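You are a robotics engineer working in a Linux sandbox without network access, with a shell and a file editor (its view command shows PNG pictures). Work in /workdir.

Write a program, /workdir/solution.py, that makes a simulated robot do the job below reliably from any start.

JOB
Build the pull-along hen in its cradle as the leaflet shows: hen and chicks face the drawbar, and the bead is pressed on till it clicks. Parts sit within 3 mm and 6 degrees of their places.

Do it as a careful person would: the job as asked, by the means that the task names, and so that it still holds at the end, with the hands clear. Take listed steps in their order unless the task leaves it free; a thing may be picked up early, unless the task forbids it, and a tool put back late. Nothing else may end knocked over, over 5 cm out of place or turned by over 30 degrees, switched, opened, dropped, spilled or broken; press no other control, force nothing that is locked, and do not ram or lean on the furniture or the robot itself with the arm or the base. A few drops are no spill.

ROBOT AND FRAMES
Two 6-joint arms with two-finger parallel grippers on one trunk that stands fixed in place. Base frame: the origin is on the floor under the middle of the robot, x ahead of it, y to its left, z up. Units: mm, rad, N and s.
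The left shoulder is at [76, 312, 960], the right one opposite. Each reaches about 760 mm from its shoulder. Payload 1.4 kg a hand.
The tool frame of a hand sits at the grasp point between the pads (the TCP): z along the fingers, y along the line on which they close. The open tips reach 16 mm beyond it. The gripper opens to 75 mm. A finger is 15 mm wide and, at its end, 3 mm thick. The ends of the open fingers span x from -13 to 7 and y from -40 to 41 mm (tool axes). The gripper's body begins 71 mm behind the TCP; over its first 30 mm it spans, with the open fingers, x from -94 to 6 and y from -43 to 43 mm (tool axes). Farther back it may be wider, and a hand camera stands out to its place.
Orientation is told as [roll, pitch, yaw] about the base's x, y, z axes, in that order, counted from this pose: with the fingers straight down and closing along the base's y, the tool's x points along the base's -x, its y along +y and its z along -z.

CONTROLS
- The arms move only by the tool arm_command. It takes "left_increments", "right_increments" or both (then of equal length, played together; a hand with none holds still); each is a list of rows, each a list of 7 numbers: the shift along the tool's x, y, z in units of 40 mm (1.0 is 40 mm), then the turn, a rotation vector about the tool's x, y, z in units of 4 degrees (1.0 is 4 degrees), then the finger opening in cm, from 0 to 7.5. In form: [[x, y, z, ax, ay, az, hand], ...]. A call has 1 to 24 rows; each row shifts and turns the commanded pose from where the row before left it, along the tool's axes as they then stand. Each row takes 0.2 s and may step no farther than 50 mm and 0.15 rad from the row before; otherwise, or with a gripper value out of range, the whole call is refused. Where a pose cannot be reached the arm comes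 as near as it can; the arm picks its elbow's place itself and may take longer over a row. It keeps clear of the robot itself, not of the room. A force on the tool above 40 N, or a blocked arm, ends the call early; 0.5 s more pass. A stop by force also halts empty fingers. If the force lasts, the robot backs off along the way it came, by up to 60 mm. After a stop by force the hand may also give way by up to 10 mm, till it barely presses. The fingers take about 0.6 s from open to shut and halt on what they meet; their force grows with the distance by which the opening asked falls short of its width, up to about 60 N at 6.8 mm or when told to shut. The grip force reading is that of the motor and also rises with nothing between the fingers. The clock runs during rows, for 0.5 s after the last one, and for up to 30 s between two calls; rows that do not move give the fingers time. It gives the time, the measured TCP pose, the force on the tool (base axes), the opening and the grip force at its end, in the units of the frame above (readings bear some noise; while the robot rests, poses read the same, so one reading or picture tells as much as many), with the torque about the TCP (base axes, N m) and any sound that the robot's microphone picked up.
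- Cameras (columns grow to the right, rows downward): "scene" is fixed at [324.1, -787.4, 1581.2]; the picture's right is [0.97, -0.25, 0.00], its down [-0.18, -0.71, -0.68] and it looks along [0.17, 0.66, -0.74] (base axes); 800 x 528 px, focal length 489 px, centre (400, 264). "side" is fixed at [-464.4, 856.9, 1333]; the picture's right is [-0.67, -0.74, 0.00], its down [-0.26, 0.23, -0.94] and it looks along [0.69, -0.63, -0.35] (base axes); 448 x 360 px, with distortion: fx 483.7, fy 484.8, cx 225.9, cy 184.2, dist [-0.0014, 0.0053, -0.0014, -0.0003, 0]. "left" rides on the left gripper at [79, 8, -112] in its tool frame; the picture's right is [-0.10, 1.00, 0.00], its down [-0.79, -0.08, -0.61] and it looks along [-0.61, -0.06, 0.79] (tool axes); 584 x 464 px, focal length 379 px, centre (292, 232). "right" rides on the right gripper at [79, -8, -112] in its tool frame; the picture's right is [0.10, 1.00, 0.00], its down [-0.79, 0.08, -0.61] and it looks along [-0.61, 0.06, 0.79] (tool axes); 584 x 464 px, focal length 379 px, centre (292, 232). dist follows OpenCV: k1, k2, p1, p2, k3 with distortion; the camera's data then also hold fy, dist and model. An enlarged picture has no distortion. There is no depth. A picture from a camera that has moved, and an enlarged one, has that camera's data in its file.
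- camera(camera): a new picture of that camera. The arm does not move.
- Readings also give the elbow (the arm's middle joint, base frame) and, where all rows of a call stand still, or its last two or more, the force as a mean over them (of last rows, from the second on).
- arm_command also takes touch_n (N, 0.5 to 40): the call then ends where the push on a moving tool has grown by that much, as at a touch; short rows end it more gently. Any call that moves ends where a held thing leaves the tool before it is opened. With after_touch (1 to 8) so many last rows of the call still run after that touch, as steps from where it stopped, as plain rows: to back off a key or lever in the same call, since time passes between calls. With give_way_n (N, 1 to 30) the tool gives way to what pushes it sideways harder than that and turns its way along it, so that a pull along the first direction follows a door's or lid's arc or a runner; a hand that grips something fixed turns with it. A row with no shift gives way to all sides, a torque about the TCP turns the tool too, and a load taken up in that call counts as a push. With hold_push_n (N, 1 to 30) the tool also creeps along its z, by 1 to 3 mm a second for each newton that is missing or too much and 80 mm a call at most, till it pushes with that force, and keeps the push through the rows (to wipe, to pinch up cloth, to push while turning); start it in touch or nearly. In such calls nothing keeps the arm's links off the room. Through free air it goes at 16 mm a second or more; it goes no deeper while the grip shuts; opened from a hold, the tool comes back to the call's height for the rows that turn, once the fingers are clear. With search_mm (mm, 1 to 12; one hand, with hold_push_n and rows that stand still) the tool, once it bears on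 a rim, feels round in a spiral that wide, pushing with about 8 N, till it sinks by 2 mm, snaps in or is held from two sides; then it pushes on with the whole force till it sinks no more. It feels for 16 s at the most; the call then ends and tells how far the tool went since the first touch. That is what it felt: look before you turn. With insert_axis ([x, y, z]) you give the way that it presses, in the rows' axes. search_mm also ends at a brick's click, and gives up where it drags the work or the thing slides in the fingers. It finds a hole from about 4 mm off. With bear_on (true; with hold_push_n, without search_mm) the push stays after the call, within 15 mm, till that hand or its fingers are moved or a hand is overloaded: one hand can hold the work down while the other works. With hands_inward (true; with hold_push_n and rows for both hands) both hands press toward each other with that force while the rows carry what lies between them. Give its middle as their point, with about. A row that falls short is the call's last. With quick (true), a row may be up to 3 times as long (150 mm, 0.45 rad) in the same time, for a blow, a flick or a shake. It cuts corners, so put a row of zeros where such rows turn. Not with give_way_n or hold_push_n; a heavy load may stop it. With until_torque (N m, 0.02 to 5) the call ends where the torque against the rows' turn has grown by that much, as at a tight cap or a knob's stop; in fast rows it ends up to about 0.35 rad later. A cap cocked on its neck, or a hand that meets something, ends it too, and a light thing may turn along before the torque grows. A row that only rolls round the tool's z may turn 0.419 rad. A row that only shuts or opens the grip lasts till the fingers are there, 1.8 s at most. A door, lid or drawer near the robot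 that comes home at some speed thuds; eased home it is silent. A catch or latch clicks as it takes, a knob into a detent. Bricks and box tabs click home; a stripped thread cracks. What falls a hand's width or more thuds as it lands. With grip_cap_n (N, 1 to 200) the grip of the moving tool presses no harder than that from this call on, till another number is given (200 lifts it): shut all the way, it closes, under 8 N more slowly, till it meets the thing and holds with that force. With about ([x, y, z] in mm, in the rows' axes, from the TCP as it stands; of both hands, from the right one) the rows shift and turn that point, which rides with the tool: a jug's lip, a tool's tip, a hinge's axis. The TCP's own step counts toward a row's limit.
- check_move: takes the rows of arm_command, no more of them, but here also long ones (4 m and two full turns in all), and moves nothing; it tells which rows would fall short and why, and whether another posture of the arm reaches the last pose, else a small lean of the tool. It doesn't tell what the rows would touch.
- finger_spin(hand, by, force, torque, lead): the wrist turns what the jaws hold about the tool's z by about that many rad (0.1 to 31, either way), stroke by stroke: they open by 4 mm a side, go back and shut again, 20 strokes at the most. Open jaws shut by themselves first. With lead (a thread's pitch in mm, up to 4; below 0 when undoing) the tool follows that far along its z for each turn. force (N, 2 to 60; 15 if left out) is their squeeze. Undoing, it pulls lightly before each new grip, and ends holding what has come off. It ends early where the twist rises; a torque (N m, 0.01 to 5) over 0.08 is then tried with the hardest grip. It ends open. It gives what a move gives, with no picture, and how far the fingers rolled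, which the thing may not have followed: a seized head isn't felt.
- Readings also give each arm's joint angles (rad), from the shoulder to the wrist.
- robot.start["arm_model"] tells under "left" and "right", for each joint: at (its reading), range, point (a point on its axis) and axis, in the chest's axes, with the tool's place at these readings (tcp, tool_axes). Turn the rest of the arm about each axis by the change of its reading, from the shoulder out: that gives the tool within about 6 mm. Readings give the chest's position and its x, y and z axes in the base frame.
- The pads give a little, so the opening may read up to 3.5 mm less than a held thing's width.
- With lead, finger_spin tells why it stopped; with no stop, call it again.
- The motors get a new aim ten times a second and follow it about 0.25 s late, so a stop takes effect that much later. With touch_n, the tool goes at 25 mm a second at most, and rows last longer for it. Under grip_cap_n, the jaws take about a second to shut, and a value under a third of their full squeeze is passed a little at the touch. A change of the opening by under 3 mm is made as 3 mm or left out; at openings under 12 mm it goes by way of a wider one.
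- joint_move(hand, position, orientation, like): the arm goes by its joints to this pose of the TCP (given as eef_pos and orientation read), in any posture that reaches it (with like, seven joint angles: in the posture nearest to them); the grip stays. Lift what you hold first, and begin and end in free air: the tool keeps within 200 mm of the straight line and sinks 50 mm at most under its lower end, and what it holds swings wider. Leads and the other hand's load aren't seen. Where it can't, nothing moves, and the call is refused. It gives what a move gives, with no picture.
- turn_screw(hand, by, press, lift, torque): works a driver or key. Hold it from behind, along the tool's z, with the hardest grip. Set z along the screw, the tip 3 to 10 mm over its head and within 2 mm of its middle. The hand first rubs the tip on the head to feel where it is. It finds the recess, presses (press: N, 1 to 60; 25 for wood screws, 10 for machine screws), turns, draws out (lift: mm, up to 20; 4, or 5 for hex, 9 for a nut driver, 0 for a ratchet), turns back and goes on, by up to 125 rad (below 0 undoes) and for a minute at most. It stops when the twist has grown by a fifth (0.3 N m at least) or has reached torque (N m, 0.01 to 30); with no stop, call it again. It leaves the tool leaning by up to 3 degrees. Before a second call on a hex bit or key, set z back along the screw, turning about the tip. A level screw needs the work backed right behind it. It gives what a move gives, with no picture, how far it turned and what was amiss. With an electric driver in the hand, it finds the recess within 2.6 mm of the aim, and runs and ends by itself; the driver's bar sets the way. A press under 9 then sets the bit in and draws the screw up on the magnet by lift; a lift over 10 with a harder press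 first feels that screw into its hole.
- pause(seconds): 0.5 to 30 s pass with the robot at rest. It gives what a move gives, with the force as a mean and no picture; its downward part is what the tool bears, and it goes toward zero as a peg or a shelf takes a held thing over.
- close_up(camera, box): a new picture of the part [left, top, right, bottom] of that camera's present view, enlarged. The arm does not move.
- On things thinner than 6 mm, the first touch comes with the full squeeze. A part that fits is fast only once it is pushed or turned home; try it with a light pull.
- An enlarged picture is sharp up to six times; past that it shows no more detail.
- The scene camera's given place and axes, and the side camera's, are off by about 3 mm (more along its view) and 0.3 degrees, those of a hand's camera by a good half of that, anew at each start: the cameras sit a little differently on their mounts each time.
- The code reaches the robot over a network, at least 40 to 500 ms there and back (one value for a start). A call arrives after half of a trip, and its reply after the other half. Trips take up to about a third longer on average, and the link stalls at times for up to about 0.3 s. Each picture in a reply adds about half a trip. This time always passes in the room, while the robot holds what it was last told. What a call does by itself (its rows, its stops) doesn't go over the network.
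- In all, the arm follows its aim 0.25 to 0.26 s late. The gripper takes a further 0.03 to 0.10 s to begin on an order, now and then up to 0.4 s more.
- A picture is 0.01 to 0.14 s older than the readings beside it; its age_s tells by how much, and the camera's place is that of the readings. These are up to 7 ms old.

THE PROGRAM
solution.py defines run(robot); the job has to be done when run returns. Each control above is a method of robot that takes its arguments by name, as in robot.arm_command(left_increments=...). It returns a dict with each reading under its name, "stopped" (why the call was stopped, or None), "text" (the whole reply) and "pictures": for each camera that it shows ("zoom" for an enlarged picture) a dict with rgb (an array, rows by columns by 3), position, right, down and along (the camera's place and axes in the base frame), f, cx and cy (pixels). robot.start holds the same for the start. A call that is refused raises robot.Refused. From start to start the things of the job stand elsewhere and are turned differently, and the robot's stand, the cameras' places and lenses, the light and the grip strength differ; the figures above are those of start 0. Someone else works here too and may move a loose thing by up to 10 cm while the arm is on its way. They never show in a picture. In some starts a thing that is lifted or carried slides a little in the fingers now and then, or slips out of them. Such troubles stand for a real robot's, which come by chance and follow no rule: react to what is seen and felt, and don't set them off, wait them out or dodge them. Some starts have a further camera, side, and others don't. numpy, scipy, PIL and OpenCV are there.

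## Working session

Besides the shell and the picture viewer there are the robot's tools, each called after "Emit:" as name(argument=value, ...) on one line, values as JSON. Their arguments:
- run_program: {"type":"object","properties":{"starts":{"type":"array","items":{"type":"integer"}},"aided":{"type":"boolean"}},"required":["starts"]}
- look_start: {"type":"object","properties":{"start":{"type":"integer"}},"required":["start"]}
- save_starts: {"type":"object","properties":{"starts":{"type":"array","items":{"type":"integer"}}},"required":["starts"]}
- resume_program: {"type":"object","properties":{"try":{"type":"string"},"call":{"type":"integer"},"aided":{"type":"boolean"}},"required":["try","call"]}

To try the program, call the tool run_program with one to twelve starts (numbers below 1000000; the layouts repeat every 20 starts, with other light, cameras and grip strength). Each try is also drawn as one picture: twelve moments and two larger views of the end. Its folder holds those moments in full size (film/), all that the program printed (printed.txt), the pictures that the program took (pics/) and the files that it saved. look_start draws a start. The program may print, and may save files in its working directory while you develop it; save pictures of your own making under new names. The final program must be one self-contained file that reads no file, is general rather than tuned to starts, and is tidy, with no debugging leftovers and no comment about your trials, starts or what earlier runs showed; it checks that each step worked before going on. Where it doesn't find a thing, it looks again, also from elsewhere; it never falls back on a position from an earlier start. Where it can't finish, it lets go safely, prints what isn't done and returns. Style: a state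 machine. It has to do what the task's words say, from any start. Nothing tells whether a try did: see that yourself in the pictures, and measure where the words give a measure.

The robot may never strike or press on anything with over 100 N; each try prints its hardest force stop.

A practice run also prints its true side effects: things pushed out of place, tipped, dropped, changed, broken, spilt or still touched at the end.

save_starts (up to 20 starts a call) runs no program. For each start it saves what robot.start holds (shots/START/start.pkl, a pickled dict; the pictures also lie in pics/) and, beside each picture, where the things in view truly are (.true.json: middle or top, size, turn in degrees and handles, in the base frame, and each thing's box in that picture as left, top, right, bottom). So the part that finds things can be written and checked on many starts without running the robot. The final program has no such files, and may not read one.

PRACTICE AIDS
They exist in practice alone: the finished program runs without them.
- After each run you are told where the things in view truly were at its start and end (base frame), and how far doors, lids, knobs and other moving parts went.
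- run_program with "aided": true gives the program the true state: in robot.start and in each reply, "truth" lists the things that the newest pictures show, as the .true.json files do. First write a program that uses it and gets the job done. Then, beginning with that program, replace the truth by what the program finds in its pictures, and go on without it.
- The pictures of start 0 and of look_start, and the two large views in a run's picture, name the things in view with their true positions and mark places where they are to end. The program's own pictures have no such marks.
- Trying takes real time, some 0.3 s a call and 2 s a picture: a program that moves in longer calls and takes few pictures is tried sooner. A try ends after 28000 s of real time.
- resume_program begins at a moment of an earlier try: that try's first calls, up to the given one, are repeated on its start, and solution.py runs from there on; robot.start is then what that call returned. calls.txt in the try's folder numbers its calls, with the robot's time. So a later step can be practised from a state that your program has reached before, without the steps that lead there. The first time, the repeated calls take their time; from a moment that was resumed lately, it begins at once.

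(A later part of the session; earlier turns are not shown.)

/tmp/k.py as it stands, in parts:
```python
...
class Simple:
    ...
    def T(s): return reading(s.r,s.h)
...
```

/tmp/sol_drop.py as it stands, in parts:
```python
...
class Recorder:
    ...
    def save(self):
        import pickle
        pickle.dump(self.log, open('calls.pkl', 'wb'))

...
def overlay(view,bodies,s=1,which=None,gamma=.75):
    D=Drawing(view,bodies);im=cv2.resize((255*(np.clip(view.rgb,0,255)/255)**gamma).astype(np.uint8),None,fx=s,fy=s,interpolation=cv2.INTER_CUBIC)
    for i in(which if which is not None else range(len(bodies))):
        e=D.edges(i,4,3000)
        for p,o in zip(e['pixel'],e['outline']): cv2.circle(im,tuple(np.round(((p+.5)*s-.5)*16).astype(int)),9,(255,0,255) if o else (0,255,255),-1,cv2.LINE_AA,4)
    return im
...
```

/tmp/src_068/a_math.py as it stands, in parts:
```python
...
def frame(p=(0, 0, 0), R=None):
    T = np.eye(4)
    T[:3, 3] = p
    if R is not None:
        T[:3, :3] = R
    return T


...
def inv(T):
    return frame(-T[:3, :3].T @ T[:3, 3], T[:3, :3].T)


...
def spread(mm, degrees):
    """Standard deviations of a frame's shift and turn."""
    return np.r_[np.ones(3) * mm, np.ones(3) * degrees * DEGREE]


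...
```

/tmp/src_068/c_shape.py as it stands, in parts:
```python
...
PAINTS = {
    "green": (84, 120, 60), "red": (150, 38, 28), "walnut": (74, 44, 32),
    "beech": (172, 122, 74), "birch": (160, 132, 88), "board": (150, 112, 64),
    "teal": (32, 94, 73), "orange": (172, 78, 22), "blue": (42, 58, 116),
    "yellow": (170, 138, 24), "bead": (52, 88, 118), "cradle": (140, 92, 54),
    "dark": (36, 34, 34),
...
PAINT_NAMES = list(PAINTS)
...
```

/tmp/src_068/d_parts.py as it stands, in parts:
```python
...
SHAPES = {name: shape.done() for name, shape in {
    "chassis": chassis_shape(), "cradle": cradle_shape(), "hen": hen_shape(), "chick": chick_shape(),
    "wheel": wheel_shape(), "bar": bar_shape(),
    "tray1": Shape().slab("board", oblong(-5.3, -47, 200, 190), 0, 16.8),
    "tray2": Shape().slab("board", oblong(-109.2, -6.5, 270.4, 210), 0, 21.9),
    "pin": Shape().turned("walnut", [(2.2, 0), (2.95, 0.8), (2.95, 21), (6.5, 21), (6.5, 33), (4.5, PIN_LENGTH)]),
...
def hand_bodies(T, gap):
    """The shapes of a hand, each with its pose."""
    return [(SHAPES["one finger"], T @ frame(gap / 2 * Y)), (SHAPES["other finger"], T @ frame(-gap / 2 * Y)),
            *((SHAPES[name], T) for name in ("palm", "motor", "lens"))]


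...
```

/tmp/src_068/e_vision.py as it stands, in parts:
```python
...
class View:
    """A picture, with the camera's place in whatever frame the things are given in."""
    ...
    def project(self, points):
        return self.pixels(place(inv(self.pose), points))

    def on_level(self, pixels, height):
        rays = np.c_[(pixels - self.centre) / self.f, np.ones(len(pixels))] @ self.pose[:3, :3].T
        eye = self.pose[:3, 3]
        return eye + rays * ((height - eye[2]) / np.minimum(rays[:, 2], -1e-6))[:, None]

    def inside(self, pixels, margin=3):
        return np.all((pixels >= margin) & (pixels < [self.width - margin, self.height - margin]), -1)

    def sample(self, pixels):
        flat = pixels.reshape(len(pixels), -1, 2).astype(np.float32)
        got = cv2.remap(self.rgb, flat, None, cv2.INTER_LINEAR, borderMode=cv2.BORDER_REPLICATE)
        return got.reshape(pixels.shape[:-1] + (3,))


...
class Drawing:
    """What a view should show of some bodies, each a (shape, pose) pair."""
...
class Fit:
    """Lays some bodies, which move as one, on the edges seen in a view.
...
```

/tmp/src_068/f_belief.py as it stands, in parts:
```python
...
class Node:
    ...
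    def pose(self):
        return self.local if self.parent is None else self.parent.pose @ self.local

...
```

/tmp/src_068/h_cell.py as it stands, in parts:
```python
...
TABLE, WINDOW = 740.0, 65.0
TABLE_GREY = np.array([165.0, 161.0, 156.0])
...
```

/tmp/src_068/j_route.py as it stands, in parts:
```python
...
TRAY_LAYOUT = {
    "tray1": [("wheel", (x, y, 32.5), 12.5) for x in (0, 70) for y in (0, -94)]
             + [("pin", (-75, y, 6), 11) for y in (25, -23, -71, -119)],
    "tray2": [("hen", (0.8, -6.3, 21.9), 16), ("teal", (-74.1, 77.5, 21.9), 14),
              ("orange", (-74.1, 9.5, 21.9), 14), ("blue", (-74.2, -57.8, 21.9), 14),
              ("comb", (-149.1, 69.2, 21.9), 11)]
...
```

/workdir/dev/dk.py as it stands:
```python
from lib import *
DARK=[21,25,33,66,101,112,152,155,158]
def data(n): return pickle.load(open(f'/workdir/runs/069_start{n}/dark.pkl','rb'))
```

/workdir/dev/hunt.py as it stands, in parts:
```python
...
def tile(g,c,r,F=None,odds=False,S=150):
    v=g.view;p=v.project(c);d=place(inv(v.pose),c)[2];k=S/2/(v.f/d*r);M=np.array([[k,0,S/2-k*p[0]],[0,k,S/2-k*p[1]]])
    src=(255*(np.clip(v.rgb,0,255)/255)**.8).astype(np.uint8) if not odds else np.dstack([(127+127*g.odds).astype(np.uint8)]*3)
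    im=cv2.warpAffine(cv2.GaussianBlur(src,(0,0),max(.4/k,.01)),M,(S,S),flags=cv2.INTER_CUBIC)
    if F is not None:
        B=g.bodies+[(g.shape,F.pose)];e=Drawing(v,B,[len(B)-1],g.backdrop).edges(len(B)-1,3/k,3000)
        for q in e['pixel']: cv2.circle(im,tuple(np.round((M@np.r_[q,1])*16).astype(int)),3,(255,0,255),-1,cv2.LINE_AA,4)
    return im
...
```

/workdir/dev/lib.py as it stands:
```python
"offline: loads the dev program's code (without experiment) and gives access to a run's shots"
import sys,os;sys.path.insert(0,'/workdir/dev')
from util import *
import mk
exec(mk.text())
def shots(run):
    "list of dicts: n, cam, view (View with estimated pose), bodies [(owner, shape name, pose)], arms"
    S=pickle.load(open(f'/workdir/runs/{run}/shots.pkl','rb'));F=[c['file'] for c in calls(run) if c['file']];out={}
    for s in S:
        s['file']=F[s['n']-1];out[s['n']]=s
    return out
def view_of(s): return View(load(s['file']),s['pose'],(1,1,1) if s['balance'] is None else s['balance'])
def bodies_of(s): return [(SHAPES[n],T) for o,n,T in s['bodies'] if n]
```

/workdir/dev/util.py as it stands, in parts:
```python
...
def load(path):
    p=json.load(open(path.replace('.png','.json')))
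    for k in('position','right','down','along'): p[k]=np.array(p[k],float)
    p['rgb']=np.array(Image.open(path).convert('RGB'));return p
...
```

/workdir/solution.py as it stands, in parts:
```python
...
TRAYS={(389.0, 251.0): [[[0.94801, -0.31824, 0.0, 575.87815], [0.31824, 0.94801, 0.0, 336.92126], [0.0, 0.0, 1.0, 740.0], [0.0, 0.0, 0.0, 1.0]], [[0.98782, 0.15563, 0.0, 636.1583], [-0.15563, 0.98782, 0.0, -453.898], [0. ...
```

```bash
cd /workdir; grep -n "hues(\|likeness(\|\.rgb\|\.sample(\|balance\|robot\.camera\|close_up(\|\.view(" src/*.py | grep -v nearest_likeness | cut -c1-170; grep -n "def unpack" -A22 src/j_route.py | cut -d- -f2-; cat src/i_hunt.py
```

```text
src/e_vision.py:9:def hues(rgb):
src/e_vision.py:17:PAINT_HUES = hues(list(PAINTS.values()))
src/e_vision.py:20:def likeness(colour, paint):
src/e_vision.py:36:    def __init__(self, picture, pose=None, balance=(1, 1, 1)):
src/e_vision.py:37:        self.rgb = picture["rgb"].astype(np.float32) * np.asarray(balance, np.float32)
src/e_vision.py:38:        self.height, self.width = self.rgb.shape[:2]
src/e_vision.py:60:        got = cv2.remap(self.rgb, flat, None, cv2.INTER_LINEAR, borderMode=cv2.BORDER_REPLICATE)
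src/e_vision.py:135:            wins = (near > self.nearness[box]) & mask.view(bool)
src/e_vision.py:150:        return np.mean(likeness(hues(self.view.rgb[v, u]), self.paints[self.face[v, u]]) > 0.15)
src/e_vision.py:206:    colour = np.mean([view.sample(line + t * blur * tangent[:, None]) for t in (-1.5, 0, 1.5)], 0)
src/e_vision.py:211:    hue = hues(cv2.blur(colour, (3, 1)))
src/e_vision.py:212:    match = likeness(hue, edges["paint"][:, None])
src/e_vision.py:239:    inner, outer = view.sample(at - across), view.sample(at + across)
src/e_vision.py:242:    within, without = likeness(hues(inner), paint), likeness(hues(outer), paint)
src/e_vision.py:299:            around = view.sample((rim["pixel"] + 6 * rim["normal"])[:, None])[:, 0]
src/e_vision.py:301:            stands_out = cover - np.mean(likeness(hues(around), rim["paint"]) > 0.15)
src/h_cell.py:77:        self.name, self.balance = name, None
src/h_cell.py:79:        self.view(picture)
src/h_cell.py:86:        if self.balance is None:
src/h_cell.py:87:            self.balance = white_balance(View(picture, self.pose))
src/h_cell.py:88:        return View(picture, self.pose, (1, 1, 1) if self.balance is None else self.balance)
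src/h_cell.py:91:def white_balance(view):
src/h_cell.py:98:    colours = view.sample(pixels[:, None])[:, 0]
src/h_cell.py:99:    colours = colours[(np.linalg.norm(hues(colours)[:, :2], axis=1) < 0.28)
src/h_cell.py:141:            return camera, camera.view(self.robot.camera(camera=name)["pictures"][name])
src/h_cell.py:147:        return camera, camera.view(self.robot.close_up(camera=name, box=box)["pictures"]["zoom"])
src/i_find.py:45:        self.hues = hues(cv2.blur(self.view.rgb, (2, 2)))
src/i_find.py:52:            like = np.minimum(2.2 * likeness(self.hues, paint), 1) * (self.taken != paint)
src/i_hunt.py:34:    like, way = likeness(colours, paint), (PAINT_HUES[rival] - PAINT_HUES[paint])[:2]
src/i_hunt.py:50:        colour, painted = hues(cv2.blur(view.rgb, (3, 3))), self.backdrop.paints[self.backdrop.face]
src/i_hunt.py:51:        like = np.max([likeness(colour, paint) for paint in main_paints(shape)], 0)
src/i_plan.py:86:                    balanced_tree=False, compact_nodes=False) for grain in ("cloud", "sparse"))
src/m_job.py:187:        for shot in itertools.chain([(scene, scene.view(cell.robot.start["pictures"]["scene"]))], overviews(cell)):
113:def unpack(cell):
    """Enters the kit's things in the cell, not yet found, and gives the leaflet's seats."""
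    cradle = cell.add("cradle", None, frame(CHASSIS_TOP * Z), STILL)
    cell.chassis = cell.add("chassis", cradle, frame(), spread([0.7, 0.7, 0.05], [0.02, 0.02, 0.15]))
    for name, layout in TRAY_LAYOUT.items():
        tray = cell.add(name, None, frame(TABLE * Z), STILL)
        for kind, at, depth in layout:
            Seat("tray", kind, tray, at, Z, depth).receive(cell.add(kind, tray, frame(), IN_SLOT), IN_SLOT)
    for kind in ("bar", "bead"):
        cell.add(kind, None, frame(TABLE * Z), STILL)
    for thing in cell.things:
        thing.found = thing.handled = thing.parent is not None
    return leaflet(cell.chassis, next(thing for thing in cell.things if thing.kind == "hen"))


# ---------------------------------------------------------------- choosing routes

RELAY_COST, HANDOVER_COST, UNHELD_COST, FAIR_COST = 6.0, 5.0, 6.0, 13.0


@lru_cache(None)
def hand_as_obstacle(gap):
    return Obstacles(hand_bodies(np.eye(4), gap))


# ---------------------------------------------------------------- finding a part that lies anyhow

VOXEL = 4.0
ABOVE_TABLE = np.array([[318.0, -660.0, TABLE + 3], [820.0, 480.0, TABLE + 112]])
CAMERA_DOUBT = np.diag(spread(2, 0.4) ** 2)
# The bead's outline hardly tells how it is turned.
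BEAD_RESTS = [np.eye(3), turn(Y, 180)] + [turn(Z, yaw) @ turn(Y, 95) for yaw in range(0, 360, 20)]


def main_paints(shape):
    counts = np.bincount(shape.paints[shape.specks[1]])
    return np.argsort(-counts)[:np.sum(counts > 0.55 * counts.max())]


@lru_cache(None)
def slots(tray):
    """The dark mouths of a tray's slots."""
    shape, top = Shape(), SHAPES[tray].points[:, 2].max()
    for kind, at, _ in TRAY_LAYOUT[tray]:
        points = SHAPES[kind].cloud + at
        low, high = np.percentile(points[points[:, 2] < top - 1, :2], (0, 100), axis=0)
        shape.slab("walnut", oblong(*(low + high) / 2, *(high - low + 1)), top, top + 0.1, plain=True)
    return shape.done()


def widened(image, pixels):
    return cv2.dilate(image.astype(np.float32), np.ones((2 * round(pixels) + 1,) * 2, np.uint8))


def rather_than(colours, paint, rival):
    """How well the hues of a patch match its paint, leaving out lit ones that lean to a rival paint."""
    like, way = likeness(colours, paint), (PAINT_HUES[rival] - PAINT_HUES[paint])[:2]
    if paint == rival or np.sum(like > 0.3) < 200:
        return like
    lean = colours[:, :2] @ way / (way @ way)
    lit = colours[:, 2] > 0.65 * np.median(colours[like > 0.3, 2]) * PAINT_HUES[rival, 2] / PAINT_HUES[paint, 2]
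    return like * np.clip(1.6 - 2.4 * lit * (lean - np.median(lean[like > 0.3])), 0, 1)


class Glimpse:
    """A picture's evidence, from -1 to 1, of a lost part's paint where no known body accounts for it."""

    def __init__(self, view, bodies, shape):
        mouths = [(slots(tray), pose) for body, pose in bodies for tray in TRAY_LAYOUT if body is SHAPES[tray]]
        self.view, self.bodies, self.shape = view, bodies + mouths, shape
        self.backdrop = Drawing(view, self.bodies)
        self.scale = view.f / np.linalg.norm(view.on_level(view.centre[None], TABLE + 30) - view.pose[:3, 3])
        colour, painted = hues(cv2.blur(view.rgb, (3, 3))), self.backdrop.paints[self.backdrop.face]
        like = np.max([likeness(colour, paint) for paint in main_paints(shape)], 0)
        known = np.full(like.shape, 0.12)
        for paint in np.unique(painted[painted >= 0]):
            zone = widened(painted == paint, 2 * self.scale) > 0
            known[zone] = np.maximum(known[zone], rather_than(colour[zone], paint, main_paints(shape)[0]))
        ground = view.on_level(np.indices(like.shape).reshape(2, -1).T[:, ::-1], TABLE).reshape(*like.shape, 3)
        beyond = np.any((ground < ABOVE_TABLE[0] - 9 * Z) | (ground > ABOVE_TABLE[1] + 80 * X), -1) & (painted < 0)
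        self.odds = widened(-widened((known - like) / (like + known), 2), 2)
        self.odds[(beyond | (painted == PAINT_NAMES.index("dark"))) & (self.odds > 0)] *= 0.15

    def at(self, points, slack=0.0):
        """The evidence at some points or within some mm of them; none where they are hidden."""
        seen = place(inv(self.view.pose), points)
        pixels = self.view.pixels(seen).clip(-9, 9000).reshape(len(points), -1, 2).astype(np.float32)
        odds, nearness = (
            cv2.remap(widened(image, slack * self.scale), pixels, None, cv2.INTER_NEAREST).reshape(seen.shape[:-1])
            for image in (self.odds, self.backdrop.nearness))
        return odds * (nearness * seen[..., 2] < 1) * (seen[..., 2] > NEAR)

    def overlaps(self, middle, clouds, shifts):
        """The evidence (mm^2) within the outlines of the part's turned clouds, at each shift from a point."""
        view, step, half, most = self.view, self.shape.radius / 10, 14, 10
        to_camera = inv(view.pose)
        depth, centre = place(to_camera, middle)[2], view.project(middle)
        size = view.f * step / depth

        def cells(offsets, reach):
            return np.round((view.project(middle + offsets) - centre) / size).clip(-reach, reach).astype(int) + reach

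        front = self.backdrop.nearness * (depth - 0.4 * self.shape.radius) > 1
        odds = cv2.blur(np.where(front, np.maximum(self.odds, 0), self.odds), (max(round(size), 1),) * 2)
        corner, width = centre - (half + most) * size, 2 * half + 1
        patch = cv2.warpAffine(odds, np.c_[size * np.eye(2), corner], (width + 2 * most,) * 2,
                               flags=cv2.INTER_LINEAR | cv2.WARP_INVERSE_MAP)
        windows = np.lib.stride_tricks.sliding_window_view(patch, (width, width)).reshape(-1, width ** 2)
        masks = np.zeros((len(clouds), width ** 2), np.float32)
        np.put_along_axis(masks, cells(clouds, half) @ [1, width], 1, 1)
        return (masks @ windows.T)[:, cells(shifts, most) @ [1, 2 * most + 1]] * step ** 2

    def fit(self, pivot, doubt):
        bodies = self.bodies + [(self.shape, pivot @ frame(-self.shape.middle))]
        return Fit(self.view, bodies, [len(self.bodies)], pivot, doubt + CAMERA_DOUBT, backdrop=self.backdrop)

    def evidence(self, fit):
        """The evidence (mm^2) for the part as it has been fitted, and how much of it shows."""
        drawing = fit.drawing
        shown = drawing.owners[drawing.face] == len(self.bodies)
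        area = 1 / (self.view.f * drawing.nearness[shown]) ** 2
        sense = np.where(np.isin(drawing.paints[drawing.face[shown]], main_paints(self.shape)), 1, -1)
        return area @ (sense * self.odds[shown]), area.sum()


class Poll:
    """What the glimpses from several places say of each spot above the table."""

    def __init__(self, shape, obstacles):
        self.spots = np.stack(np.meshgrid(*(np.arange(*span, VOXEL) for span in ABOVE_TABLE.T), indexing="ij"), -1)
        far = obstacles.coarse.query(self.spots, distance_upper_bound=min(shape.radius, 40))[0]
        self.shape, self.votes = shape, {}
        self.hope = 1.0 * (np.minimum(far, self.spots[..., 2] - TABLE) < shape.radius)

    def add(self, glimpse):
        eye, votes = tuple(np.round(glimpse.view.pose[:3, 3] / 50)), glimpse.at(self.spots, 2).astype(np.float16)
        self.votes[eye] = np.where(votes == 0, self.votes.get(eye, votes), votes)

    def likeliest(self, count, near):
        """Some spots, not given before, where much of the part's paint is; those near a point count for more."""
        total = sum(np.minimum(votes, 1.2 * votes) for votes in map(np.float32, self.votes.values()))
        filled, size = np.clip(total / 1.2, 0, 1) ** 2, 0.35 * self.shape.radius
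        skin = thinned(self.shape.cloud, VOXEL) - self.shape.middle
        whole = np.exp(-(skin ** 2).sum(1) / size ** 2 / 2).sum() / (2.5 * size / VOXEL) ** 3
        amount = gaussian_filter(filled, size / VOXEL, mode="constant", truncate=2.5) / whole
        amount /= 1 + (np.linalg.norm(self.spots - near, axis=-1) / 200) ** 2
        for _ in range(count):
            if (amount * self.hope).max() > 0.2:
                spot = self.spots.reshape(-1, 3)[(amount * self.hope).argmax()]
                self.hope[np.linalg.norm(self.spots - spot, axis=-1) < 0.6 * self.shape.radius + 15] *= 0.25
                yield spot


def rough_poses(kind, glimpses, middle, count):
    """Frames at a part's middle, clearly unlike each other, in which its outline covers most evidence."""
    shape = SHAPES[kind]
    level = [turn(Z, yaw) @ turn(Y, tilt) for tilt in range(0, 360, 90) for yaw in range(0, 360, 10)]
    axes = np.concatenate([level, Rotation.random(1200 if kind in ROUND else 5000, random_state=0).as_matrix()])
    cloud = thinned(0.96 * (shape.cloud - shape.middle), shape.radius / 12)
    shifts = np.indices((11, 11, 11)).reshape(3, -1).T * shape.radius / 10 - shape.radius / 2
    scores = []
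    for some in np.array_split(axes, len(axes) // 500):
        clouds = cloud @ np.swapaxes(some, 1, 2)
        sunk = TABLE - middle[2] - clouds[..., 2].min(1)[:, None] - shifts[:, 2] > 2 + shape.radius / 15
        scores.append(np.where(sunk, -np.inf, sum(glimpse.overlaps(middle, clouds, shifts) for glimpse in glimpses)))
    scores = np.concatenate(scores)
    best = scores.max(1)
    for _ in range(count):
        k = best.argmax()
        yield frame(middle + shifts[scores[k].argmax()], axes[k])
        twins = (axes[k] @ likenesses(kind)[:, :3, :3]).reshape(-1, 9)
        best[(axes.reshape(-1, 9) @ twins.T).max(1) > 1 + 2 * np.cos(35 * DEGREE)] = -np.inf


class Finding:
    """A rough frame at a part's middle, laid on the edges in some glimpses.

    Its merit sums up all the evidence; its sureness tells how well the second best glimpse bears it out.
    """

    def __init__(self, glimpses, pivot):
        shape = glimpses[0].shape
        for sigma in (spread(1 + shape.radius / 20, 7), spread(1.5, 4)):
            doubt = np.diag(sigma ** 2)
            for glimpse in glimpses:
                fit = glimpse.fit(pivot, doubt)
                if fit.support > 0.4:
                    gain = doubt @ np.linalg.inv(np.eye(6) + fit.information @ (doubt + CAMERA_DOUBT))
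                    pivot, doubt = nudged(pivot, gain @ fit.pull), doubt - gain @ fit.information @ doubt
        fits = [glimpse.fit(pivot, 0) for glimpse in glimpses]
        evidence, area = np.array([glimpse.evidence(fit) for glimpse, fit in zip(glimpses, fits)]).T
        edges = np.array([(fit.support + fit.detail) / 2 for fit in fits])
        self.pivot, self.pose = pivot, pivot @ frame(-shape.middle)
        merits = evidence + 2 * area * (edges - 0.6)
        self.merit, self.sureness = merits.sum(), np.sort(merits / np.maximum(area, 0.25 * shape.radius ** 2))[-2]


def best_finding(kind, glimpses, middle, possible, hunches=()):
    """How a part near a point most likely lies, of the poses that are possible; None if there is none."""
    random, best = np.random.default_rng(0), None

    def starts():
        centre = next(rough_poses(kind, glimpses, middle, 1))[:3, 3]
        yield from rough_poses(kind, glimpses, centre, 7)
        yield from (frame(centre, axes) for axes in BEAD_RESTS if kind == "bead")
        yield from (pose @ frame(SHAPES[kind].middle) for pose in hunches)
        for step in random.normal(0, spread(2, 6), (12, 6)):
            if best and -0.5 < best.sureness < 1:
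                yield nudged(best.pivot, step)
        yield from [best.pivot @ frame(R=turn(axis, 180)) for axis in (X, Y, Z) if best]

    for k, pivot in enumerate(starts()):
        finding = Finding(np.roll(glimpses, k), pivot)
        if possible(finding.pose) and (best is None or finding.merit > best.merit):
            best = finding
    return best
```

```bash
cd /workdir/dev; cat >> dk.py <<'E'
LAY=list(TRAYS.values())
def layout(n):
    G=LAY[n%20];B=[('cradle',frame([550.2,-100.1,796.7])),('chassis',frame([550.2,-100.1,796.7]))]
    for name,g in zip(TRAY_LAYOUT,G):
        B.append((name,np.array(g)));B+=[(k,np.array(g)@frame(at)) for k,at,_ in TRAY_LAYOUT[name]]
    return B+[('bar',np.array(G[2])),('bead',frame([*G[3],740]))]
def hands(p,fix=np.eye(4)):
    return [(s,(fix if h==p['name'] else np.eye(4))@T) for h,a in p['arms'].items() for s,T in hand_bodies(a['pose'],a['gap']) if not(s is SHAPES['lens'] and h==p['name'])]
def blacks(P): return {p['name']:np.percentile(cv2.GaussianBlur(p['rgb'].mean(0).astype(np.float32),(0,0),2.5).reshape(-1,3),2,axis=0) for k,p in P.items() if k in('scene','over0','over5','side_post')}
def lin(p,b,s=1):
    m=cv2.GaussianBlur(p['rgb'].mean(0).astype(np.float32),(0,0),s);return np.maximum(m-b*np.exp(1-m/b),0).astype(np.float32)
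E
cat > t72.py <<'E'
from dk import *
out={};ims=[]
for n in DARK:
    P=data(n);L=layout(n);B=[(SHAPES[k],T) for k,T in L];bl=blacks(P);print(n,{k:(v.round(2).tolist(),round(float(np.percentile(cv2.blur(next(p for p in P.values() if p['name']==k)['rgb'][...,0].std(0,ddof=1),(9,9)),80)),2)) for k,v in bl.items()});line=''
    for k,p in P.items():
        x=lin(p,bl[p['name']].mean())*(3.5 if p['name']=='left' and n in(25,112,158) else 1)
        rgb=np.minimum(TABLE_GREY*((x+.3)/[7.8,5.5,2.4])**.75,255)
        v=View(dict(p,rgb=rgb),p['pose']);own=p['name'] in('left','right');sup=0
        for sg in([spread(3,3),spread(3,1),spread(2,.5)] if own else [spread(3,.4)]*2):
            H=hands(p,v.pose@inv(p['pose']));f=Fit(v,B+H,range(len(B)-1),v.pose,np.diag(sg**2));v.pose=v.pose@inv(f.pose)@v.pose
        out[n,k]=v.pose;line+=f' {k} {f.support:.2f}'
        if k in('over1','over3'): ims.append(cv2.resize(overlay(v,B+H,1,range(len(B)),1)[:370],(420,266),interpolation=cv2.INTER_AREA))
    print(line)
pickle.dump(out,open('dkposes.pkl','wb'));tile(ims,4,'/tmp/a.png')
E
rm -f /tmp/a.png; time python3 t72.py
```

```text
21 {'scene': ([0.8600000143051147, 0.4000000059604645, 0.36000001430511475], 1.06), 'side': ([1.3700000047683716, 0.8299999833106995, 0.75], 2.13), 'left': ([0.7900000214576721, 0.6600000262260437, 0.6100000143051147], 1.93), 'right': ([0.7900000214576721, 0.7200000286102295, 0.6399999856948853], 2.19)}
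 scene 0.57 scene_ch 0.59 scene_t1 0.66 scene_t2 0.68 scene_post 0.63 side_post 0.77 over0 0.40 over0z 0.33 over1 0.60 over1z 0.72 over2 0.54 over2z 0.54 over3 0.60 over3z 0.39 over4 0.62 over4z 0.61 over5 0.29 over5z 0.23
25 {'scene': ([0.49000000953674316, 0.4399999976158142, 0.4000000059604645], 1.19), 'side': ([0.7699999809265137, 0.6299999952316284, 0.550000011920929], 1.6), 'left': ([0.3100000023841858, 0.28999999165534973, 0.2800000011920929], 0.92), 'right': ([0.30000001192092896, 0.28999999165534973, 0.27000001072883606], 1.16)}
 scene 0.59 scene_ch 0.57 scene_t1 0.54 scene_t2 0.64 scene_post 0.64 side_post 0.66 over0 0.43 over0z 0.47 over1 0.48 over1z 0.54 over2 0.43 over2z 0.51 over3 0.50 over3z 0.36 over4 0.53 over4z 0.51 over5 0.35 over5z 0.25
33 {'scene': ([0.3100000023841858, 0.20999999344348907, 0.1899999976158142], 0.67), 'side': ([1.5099999904632568, 1.2100000381469727, 0.9800000190734863], 2.65), 'left': ([0.25999999046325684, 0.25, 0.23999999463558197], 1.03), 'right': ([0.6700000166893005, 0.6000000238418579, 0.5699999928474426], 1.65)}
 scene 0.41 scene_ch 0.45 scene_t1 0.59 scene_t2 0.40 scene_post 0.56 side_post 0.37 over0 0.34 over0z 0.49 over1 0.49 over1z 0.67 over2 0.36 over2z 0.62 over3 0.40 over3z 0.28 over4 0.55 over4z 0.34 over5 0.27 over5z 0.20
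66 {'scene': ([0.9700000286102295, 0.5899999737739563, 0.30000001192092896], 0.89), 'side': ([1.2300000190734863, 0.8399999737739563, 0.699999988079071], 1.99), 'left': ([0.5699999928474426, 0.49000000953674316, 0.44999998807907104], 1.51), 'right': ([0.6499999761581421, 0.2800000011920929, 0.25], 1.22)}
 scene 0.47 scene_ch 0.61 scene_t1 0.66 scene_t2 0.61 scene_post 0.68 side_post 0.64 over0 0.57 over0z 0.44 over1 0.63 over1z 0.68 over2 0.62 over2z 0.61 over3 0.45 over3z 0.50 over4 0.64 over4z 0.60 over5 0.50 over5z 0.46
101 {'scene': ([0.7300000190734863, 0.6499999761581421, 0.6100000143051147], 1.72), 'side': ([0.6399999856948853, 0.25999999046325684, 0.23000000417232513], 0.77), 'left': ([0.46000000834465027, 0.4399999976158142, 0.4000000059604645], 1.74), 'right': ([0.2800000011920929, 0.25, 0.23999999463558197], 1.16)}
 scene 0.42 scene_ch 0.48 scene_t1 0.60 scene_t2 0.46 scene_post 0.69 side_post 0.73 over0 0.41 over0z 0.49 over1 0.62 over1z 0.69 over2 0.54 over2z 0.60 over3 0.50 over3z 0.36 over4 0.55 over4z 0.43 over5 0.34 over5z 0.24
112 {'scene': ([0.4000000059604645, 0.38999998569488525, 0.36000001430511475], 1.07), 'side': ([0.33000001311302185, 0.27000001072883606, 0.23000000417232513], 0.75), 'left': ([0.8999999761581421, 0.8999999761581421, 0.8899999856948853], 2.22), 'right': ([0.6899999976158142, 0.6800000071525574, 0.6600000262260437], 2.09)}
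 scene 0.39 scene_ch 0.41 scene_t1 0.43 scene_t2 0.54 scene_post 0.47 side_post 0.68 over0 0.28 over0z 0.39 over1 0.25 over1z 0.26 over2 0.31 over2z 0.41 over3 0.41 over3z 0.27 over4 0.44 over4z 0.53 over5 0.20 over5z 0.17
152 {'scene': ([0.33000001311302185, 0.27000001072883606, 0.23000000417232513], 0.75), 'side': ([1.2100000381469727, 0.7799999713897705, 0.7200000286102295], 2.0), 'left': ([0.38999998569488525, 0.3700000047683716, 0.3400000035762787], 1.08), 'right': ([0.33000001311302185, 0.33000001311302185, 0.3100000023841858], 1.33)}
 scene 0.52 scene_ch 0.52 scene_t1 0.54 scene_t2 0.57 scene_post 0.55 side_post 0.57 over0 0.34 over0z 0.29 over1 0.44 over1z 0.46 over2 0.44 over2z 0.53 over3 0.60 over3z 0.38 over4 0.63 over4z 0.61 over5 0.42 over5z 0.49
155 {'scene': ([0.7300000190734863, 0.4699999988079071, 0.3799999952316284], 1.12), 'side': ([1.2100000381469727, 0.8399999737739563, 0.7400000095367432], 2.12), 'left': ([0.5699999928474426, 0.25, 0.2199999988079071], 1.06), 'right': ([0.699999988079071, 0.6399999856948853, 0.6000000238418579], 2.26)}
 scene 0.57 scene_ch 0.71 scene_t1 0.52 scene_t2 0.59 scene_post 0.62 side_post 0.65 over0 0.53 over0z 0.40 over1 0.73 over1z 0.69 over2 0.68 over2z 0.69 over3 0.40 over3z 0.41 over4 0.50 over4z 0.59 over5 0.39 over5z 0.49
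158 {'scene': ([0.949999988079071, 0.6600000262260437, 0.5699999928474426], 1.61), 'side': ([0.5899999737739563, 0.5699999928474426, 0.5400000214576721], 1.58), 'left': ([0.8899999856948853, 0.8500000238418579, 0.8199999928474426], 2.15), 'right': ([0.6600000262260437, 0.6200000047683716, 0.6000000238418579], 1.8)}
 scene 0.59 scene_ch 0.63 scene_t1 0.61 scene_t2 0.66 scene_post 0.65 side_post 0.55 over0 0.22 over0z 0.27 over1 0.43 over1z 0.50 over2 0.37 over2z 0.44 over3 0.32 over3z 0.26 over4 0.52 over4z 0.50 over5 0.22 over5z 0.42
real	1m37.531s
user	1m37.471s
sys	0m0.679s
```

View /tmp/a.png

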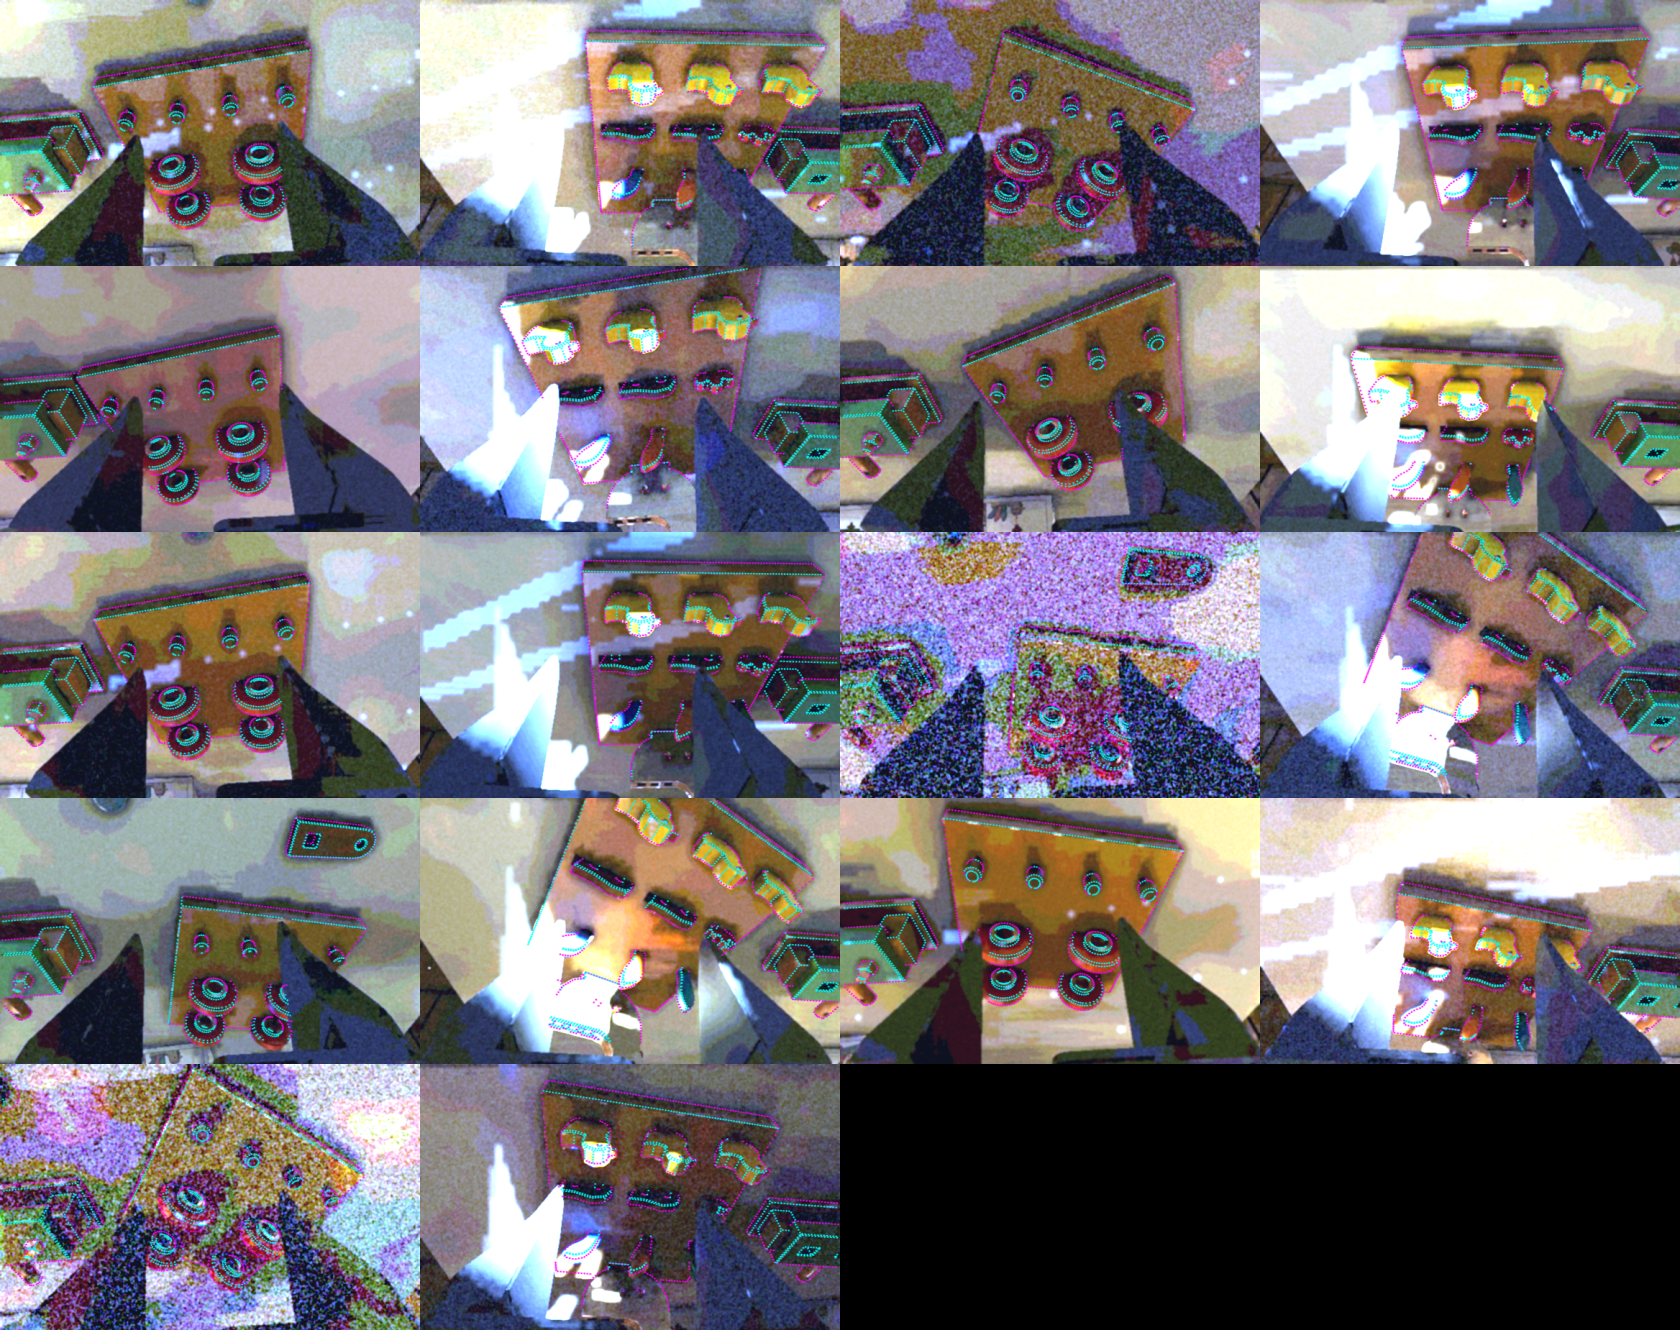

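```bash
cd /workdir/dev; cat > t73.py <<'E'
from dk import *
poses=pickle.load(open('dkposes.pkl','rb'));S=[];rs=np.random.default_rng(0);C={}
for n in DARK:
    P=data(n);L=layout(n);B=[(SHAPES[k],T) for k,T in L];bl=blacks(P)
    for k,p in P.items():
        m=p['rgb'].mean(0);C[n,k]=dict({a:b for a,b in p.items() if a!='rgb'},sum=p['rgb'].sum(0,dtype=np.uint16),black=float(bl[p['name']][2]),true=poses[n,k])
        if k=='scene' : continue
        x=lin(p,1.1*bl[p['name']][2],1.2);v=View(dict(p,rgb=x),poses[n,k]);H=hands(p,v.pose@inv(p['pose']));D=Drawing(v,B+H);pa=D.paints[D.face]
        g=v.on_level(np.indices(pa.shape).reshape(2,-1).T[:,::-1],TABLE).reshape(*pa.shape,3)
        pa[(pa<0)&((g[...,0]<335)|(g[...,0]>660)|(g[...,1]>440)|(g[...,1]<-620))]=-2
        if p['name'] in('scene','side'): pa[D.owners[D.face]>=len(B)]=-2
        for q in range(-1,len(PAINTS)):
            i,j=np.nonzero(cv2.erode((pa==q).astype(np.uint8),np.ones((5,5),np.uint8)))
            if len(i)>30:
                c=rs.choice(len(i),150);S.append(np.c_[x[i[c],j[c]],np.full(150,q),np.full(150,n),np.full(150,p['name']=='left' and n in(25,112,158))])
S=np.vstack(S);np.save('dksamples.npy',S);pickle.dump(C,open('/tmp/dkcache.pkl','wb'))
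for q in range(-1,len(PAINTS)):
    s=S[(S[:,3]==q)&(S[:,5]==0),:3];l=s.mean(1);name=(PAINT_NAMES+['table'])[q];ref=np.array((list(PAINTS.values())+[TABLE_GREY])[q],float);sun=l>16
    o=np.argsort(l[~sun]);parts=np.array_split(s[~sun][o],4)
    print(name,(ref/ref.mean()).round(2),len(s),*[np.median(p,0).round(1) for p in parts],'sun',sun.mean().round(2),np.median(s[sun],0).round() if sun.sum()>5 else '')
E
time python3 t73.py
```

```text
table [1.03 1.   0.97] 20250 [2.3 1.7 0.9] [4.8 3.3 1.2] [6.8 4.8 2. ] [9.4 6.7 3. ] sun 0.02 [20. 21. 18.]
green [0.95 1.36 0.68] 17100 [1.  1.1 0. ] [1.9 2.6 0.8] [2.7 3.4 1. ] [4.2 4.8 1.3] sun 0.0 
red [2.08 0.53 0.39] 14850 [1.5 0.  0. ] [2.9 0.2 0. ] [4.8 0.9 0.1] [7.6 1.3 0.4] sun 0.0 
walnut [1.48 0.88 0.64] 17400 [0.7 0.  0. ] [1.5 0.7 0. ] [2.2 1.1 0.1] [3.4 1.6 0.5] sun 0.02 [41. 28. 16.]
beech [1.4  0.99 0.6 ] 19800 [1.6 0.8 0. ] [4.1 1.9 0.5] [6.9 3.1 1. ] [10.4  4.8  1.3] sun 0.02 [76. 61. 33.]
birch [1.26 1.04 0.69] 7800 [2.  1.2 0.5] [3.9 2.9 1.2] [6.3 4.5 1.9] [8.5 5.9 2.5] sun 0.13 [144. 143. 111.]
board [1.38 1.03 0.59] 17850 [2. 1. 0.] [3.7 1.8 0.1] [5.2 2.3 0.5] [8.  4.  1.3] sun 0.01 [39. 32. 17.]
teal [0.48 1.42 1.1 ] 7200 [0.1 0.7 0.1] [0.6 1.2 0.8] [1. 2. 1.] [1.7 3.1 1.8] sun 0.0 
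orange [1.9  0.86 0.24] 7500 [2.3 0.7 0. ] [4.  1.  0.1] [6.1 1.7 0.1] [9.  2.4 0.5] sun 0.17 [97. 52. 13.]
blue [0.58 0.81 1.61] 6600 [0.  0.  0.3] [0.3 0.9 1. ] [1.  1.2 2. ] [ 2.1  5.1 13.5] sun 0.7 [ 26.  55. 101.]
yellow [1.54 1.25 0.22] 8100 [4. 2. 0.] [6.9 3.5 0.1] [9.6 5.  0.2] [13.9  7.4  0.5] sun 0.17 [103.  92.  13.]
bead [0.6  1.02 1.37] 5850 [0.7 0.9 0.5] [1.2 1.4 1.1] [2.  2.2 1.5] [5.1 4.1 2.2] sun 0.0 [15. 19. 18.]
cradle [1.47 0.97 0.57] 18000 [0.8 0.  0. ] [1.3 0.6 0.1] [2.2 1.1 0.1] [3.7 1.9 0.8] sun 0.0 
dark [1.04 0.98 0.98] 13500 [0.6 0.1 0. ] [1.  1.  0.1] [1.3 1.1 0.9] [3.9 3.2 1.9] sun 0.03 [22. 23. 21.]
real	0m10.913s
user	0m18.337s
sys	0m1.259s
```

```bash
cd /workdir/dev; cat > t74.py <<'E'
from dk import *
C=pickle.load(open('/tmp/dkcache.pkl','rb'))
spots = np.array([(x, y, TABLE) for x in range(350, 760, 10) for y in range(-600, 450, 10)])
def tab(v):
    px=v.project(spots);px=px[v.inside(px)]
    if len(px)<200: return None
    c=v.sample(px[:,None])[:,0];l=c.mean(1);top=np.percentile(l,75);c=c[(l>.6*top)&(l<1.4*top)];m=c.mean(0);return f'{m.mean():.1f}({m[0]/m[1]:.2f},{m[2]/m[1]:.2f})'
def lin2(m,b,s=1):
    m=cv2.GaussianBlur(m.astype(np.float32),(0,0),s);return np.maximum(m-b*np.exp(1-m/b),0).astype(np.float32)
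import glob
for n in DARK:
    d=(glob.glob(f'/workdir/shots/{n}/pics')+glob.glob(f'/workdir/runs/06[0-8]_start{n}/pics'))[0];o=[]
    for c in('scene','side','left','right'):
        p=load(f'{d}/000_{c}.png');b=np.percentile(cv2.GaussianBlur(p['rgb'][...,2].astype(np.float32),(0,0),8),4)
        o.append(f"{c} b{b:.2f} {tab(View(dict(p,rgb=lin2(p['rgb'],b,3))))}")
    print(n,*o)
    print('    ',*[f"{k} {tab(View(dict(C[n,k],rgb=lin2(C[n,k]['sum']/10,1.1*C[n,k]['black'],2)),C[n,k]['true']))}" for k in('over0','over1','over2','over3','over4','over5')])
E
time python3 t74.py
```

```text
21 scene b0.42 4.6(1.49,0.43) side b0.90 5.7(1.48,0.41) left b0.69 7.3(1.32,0.42) right b0.81 4.5(1.51,0.36)
     over0 5.0(1.33,0.39) over1 4.7(1.43,0.38) over2 5.9(1.36,0.38) over3 5.3(1.63,0.35) over4 5.1(1.30,0.51) over5 4.2(1.39,0.38)
25 scene b0.46 3.4(1.61,0.40) side b0.76 3.1(1.45,0.39) left b0.35 2.0(1.38,0.44) right b0.35 3.3(1.48,0.38)
     over0 0.7(1.54,0.35) over1 0.7(1.85,0.33) over2 1.3(1.65,0.48) over3 4.6(1.64,0.41) over4 3.4(1.36,0.55) over5 2.7(1.39,0.38)
33 scene b0.23 4.7(1.35,0.52) side b1.14 4.6(1.42,0.51) left b0.31 4.5(1.56,0.49) right b0.86 4.6(1.42,0.52)
     over0 4.1(1.60,0.48) over1 4.5(1.70,0.44) over2 5.1(1.62,0.43) over3 4.4(1.49,0.52) over4 4.6(1.20,0.70) over5 4.0(1.26,0.45)
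66 scene b0.47 7.0(1.42,0.43) side b0.96 4.9(1.51,0.36) left b0.52 4.5(1.48,0.39) right b0.59 5.5(1.54,0.34)
     over0 3.6(1.48,0.38) over1 4.4(1.59,0.36) over2 5.6(1.52,0.35) over3 6.8(1.52,0.35) over4 5.0(1.38,0.46) over5 4.5(1.43,0.34)
101 scene b0.66 3.7(1.36,0.42) side b0.31 3.3(1.53,0.40) left b0.45 7.6(1.38,0.46) right b0.31 3.0(1.41,0.42)
     over0 4.1(1.45,0.41) over1 5.0(1.51,0.40) over2 5.7(1.46,0.39) over3 4.1(1.44,0.44) over4 3.5(1.17,0.59) over5 3.7(1.39,0.40)
112 scene b0.44 4.3(1.40,0.51) side b0.40 3.1(1.40,0.51) left b1.04 5.3(1.37,0.58) right b0.88 3.8(1.44,0.50)
     over0 1.5(1.48,0.76) over1 1.3(1.79,0.68) over2 1.5(1.61,0.78) over3 4.6(1.54,0.50) over4 4.1(1.27,0.67) over5 3.5(1.29,0.50)
152 scene b0.26 4.4(1.32,0.40) side b0.74 5.1(1.10,0.56) left b0.35 4.4(1.25,0.42) right b0.40 5.4(1.50,0.35)
     over0 4.1(1.22,0.42) over1 4.3(1.28,0.41) over2 5.3(1.24,0.38) over3 6.1(1.61,0.35) over4 5.3(1.37,0.46) over5 4.7(1.40,0.33)
155 scene b0.44 4.8(1.43,0.38) side b1.05 4.7(1.52,0.38) left b0.27 5.3(1.57,0.35) right b0.76 5.1(1.66,0.35)
     over0 4.5(1.63,0.31) over1 5.0(1.75,0.29) over2 5.9(1.55,0.31) over3 7.8(1.57,0.45) over4 5.9(1.51,0.50) over5 4.9(1.67,0.35)
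158 scene b0.64 4.6(1.68,0.37) side b0.80 4.3(1.28,0.41) left b0.95 4.0(1.27,0.45) right b0.74 3.4(1.53,0.38)
     over0 1.3(1.40,0.51) over1 1.4(1.53,0.48) over2 2.0(1.51,0.57) over3 2.0(1.77,0.43) over4 4.1(1.33,0.54) over5 3.5(1.42,0.36)
real	0m2.045s
user	0m1.728s
sys	0m0.382s
```

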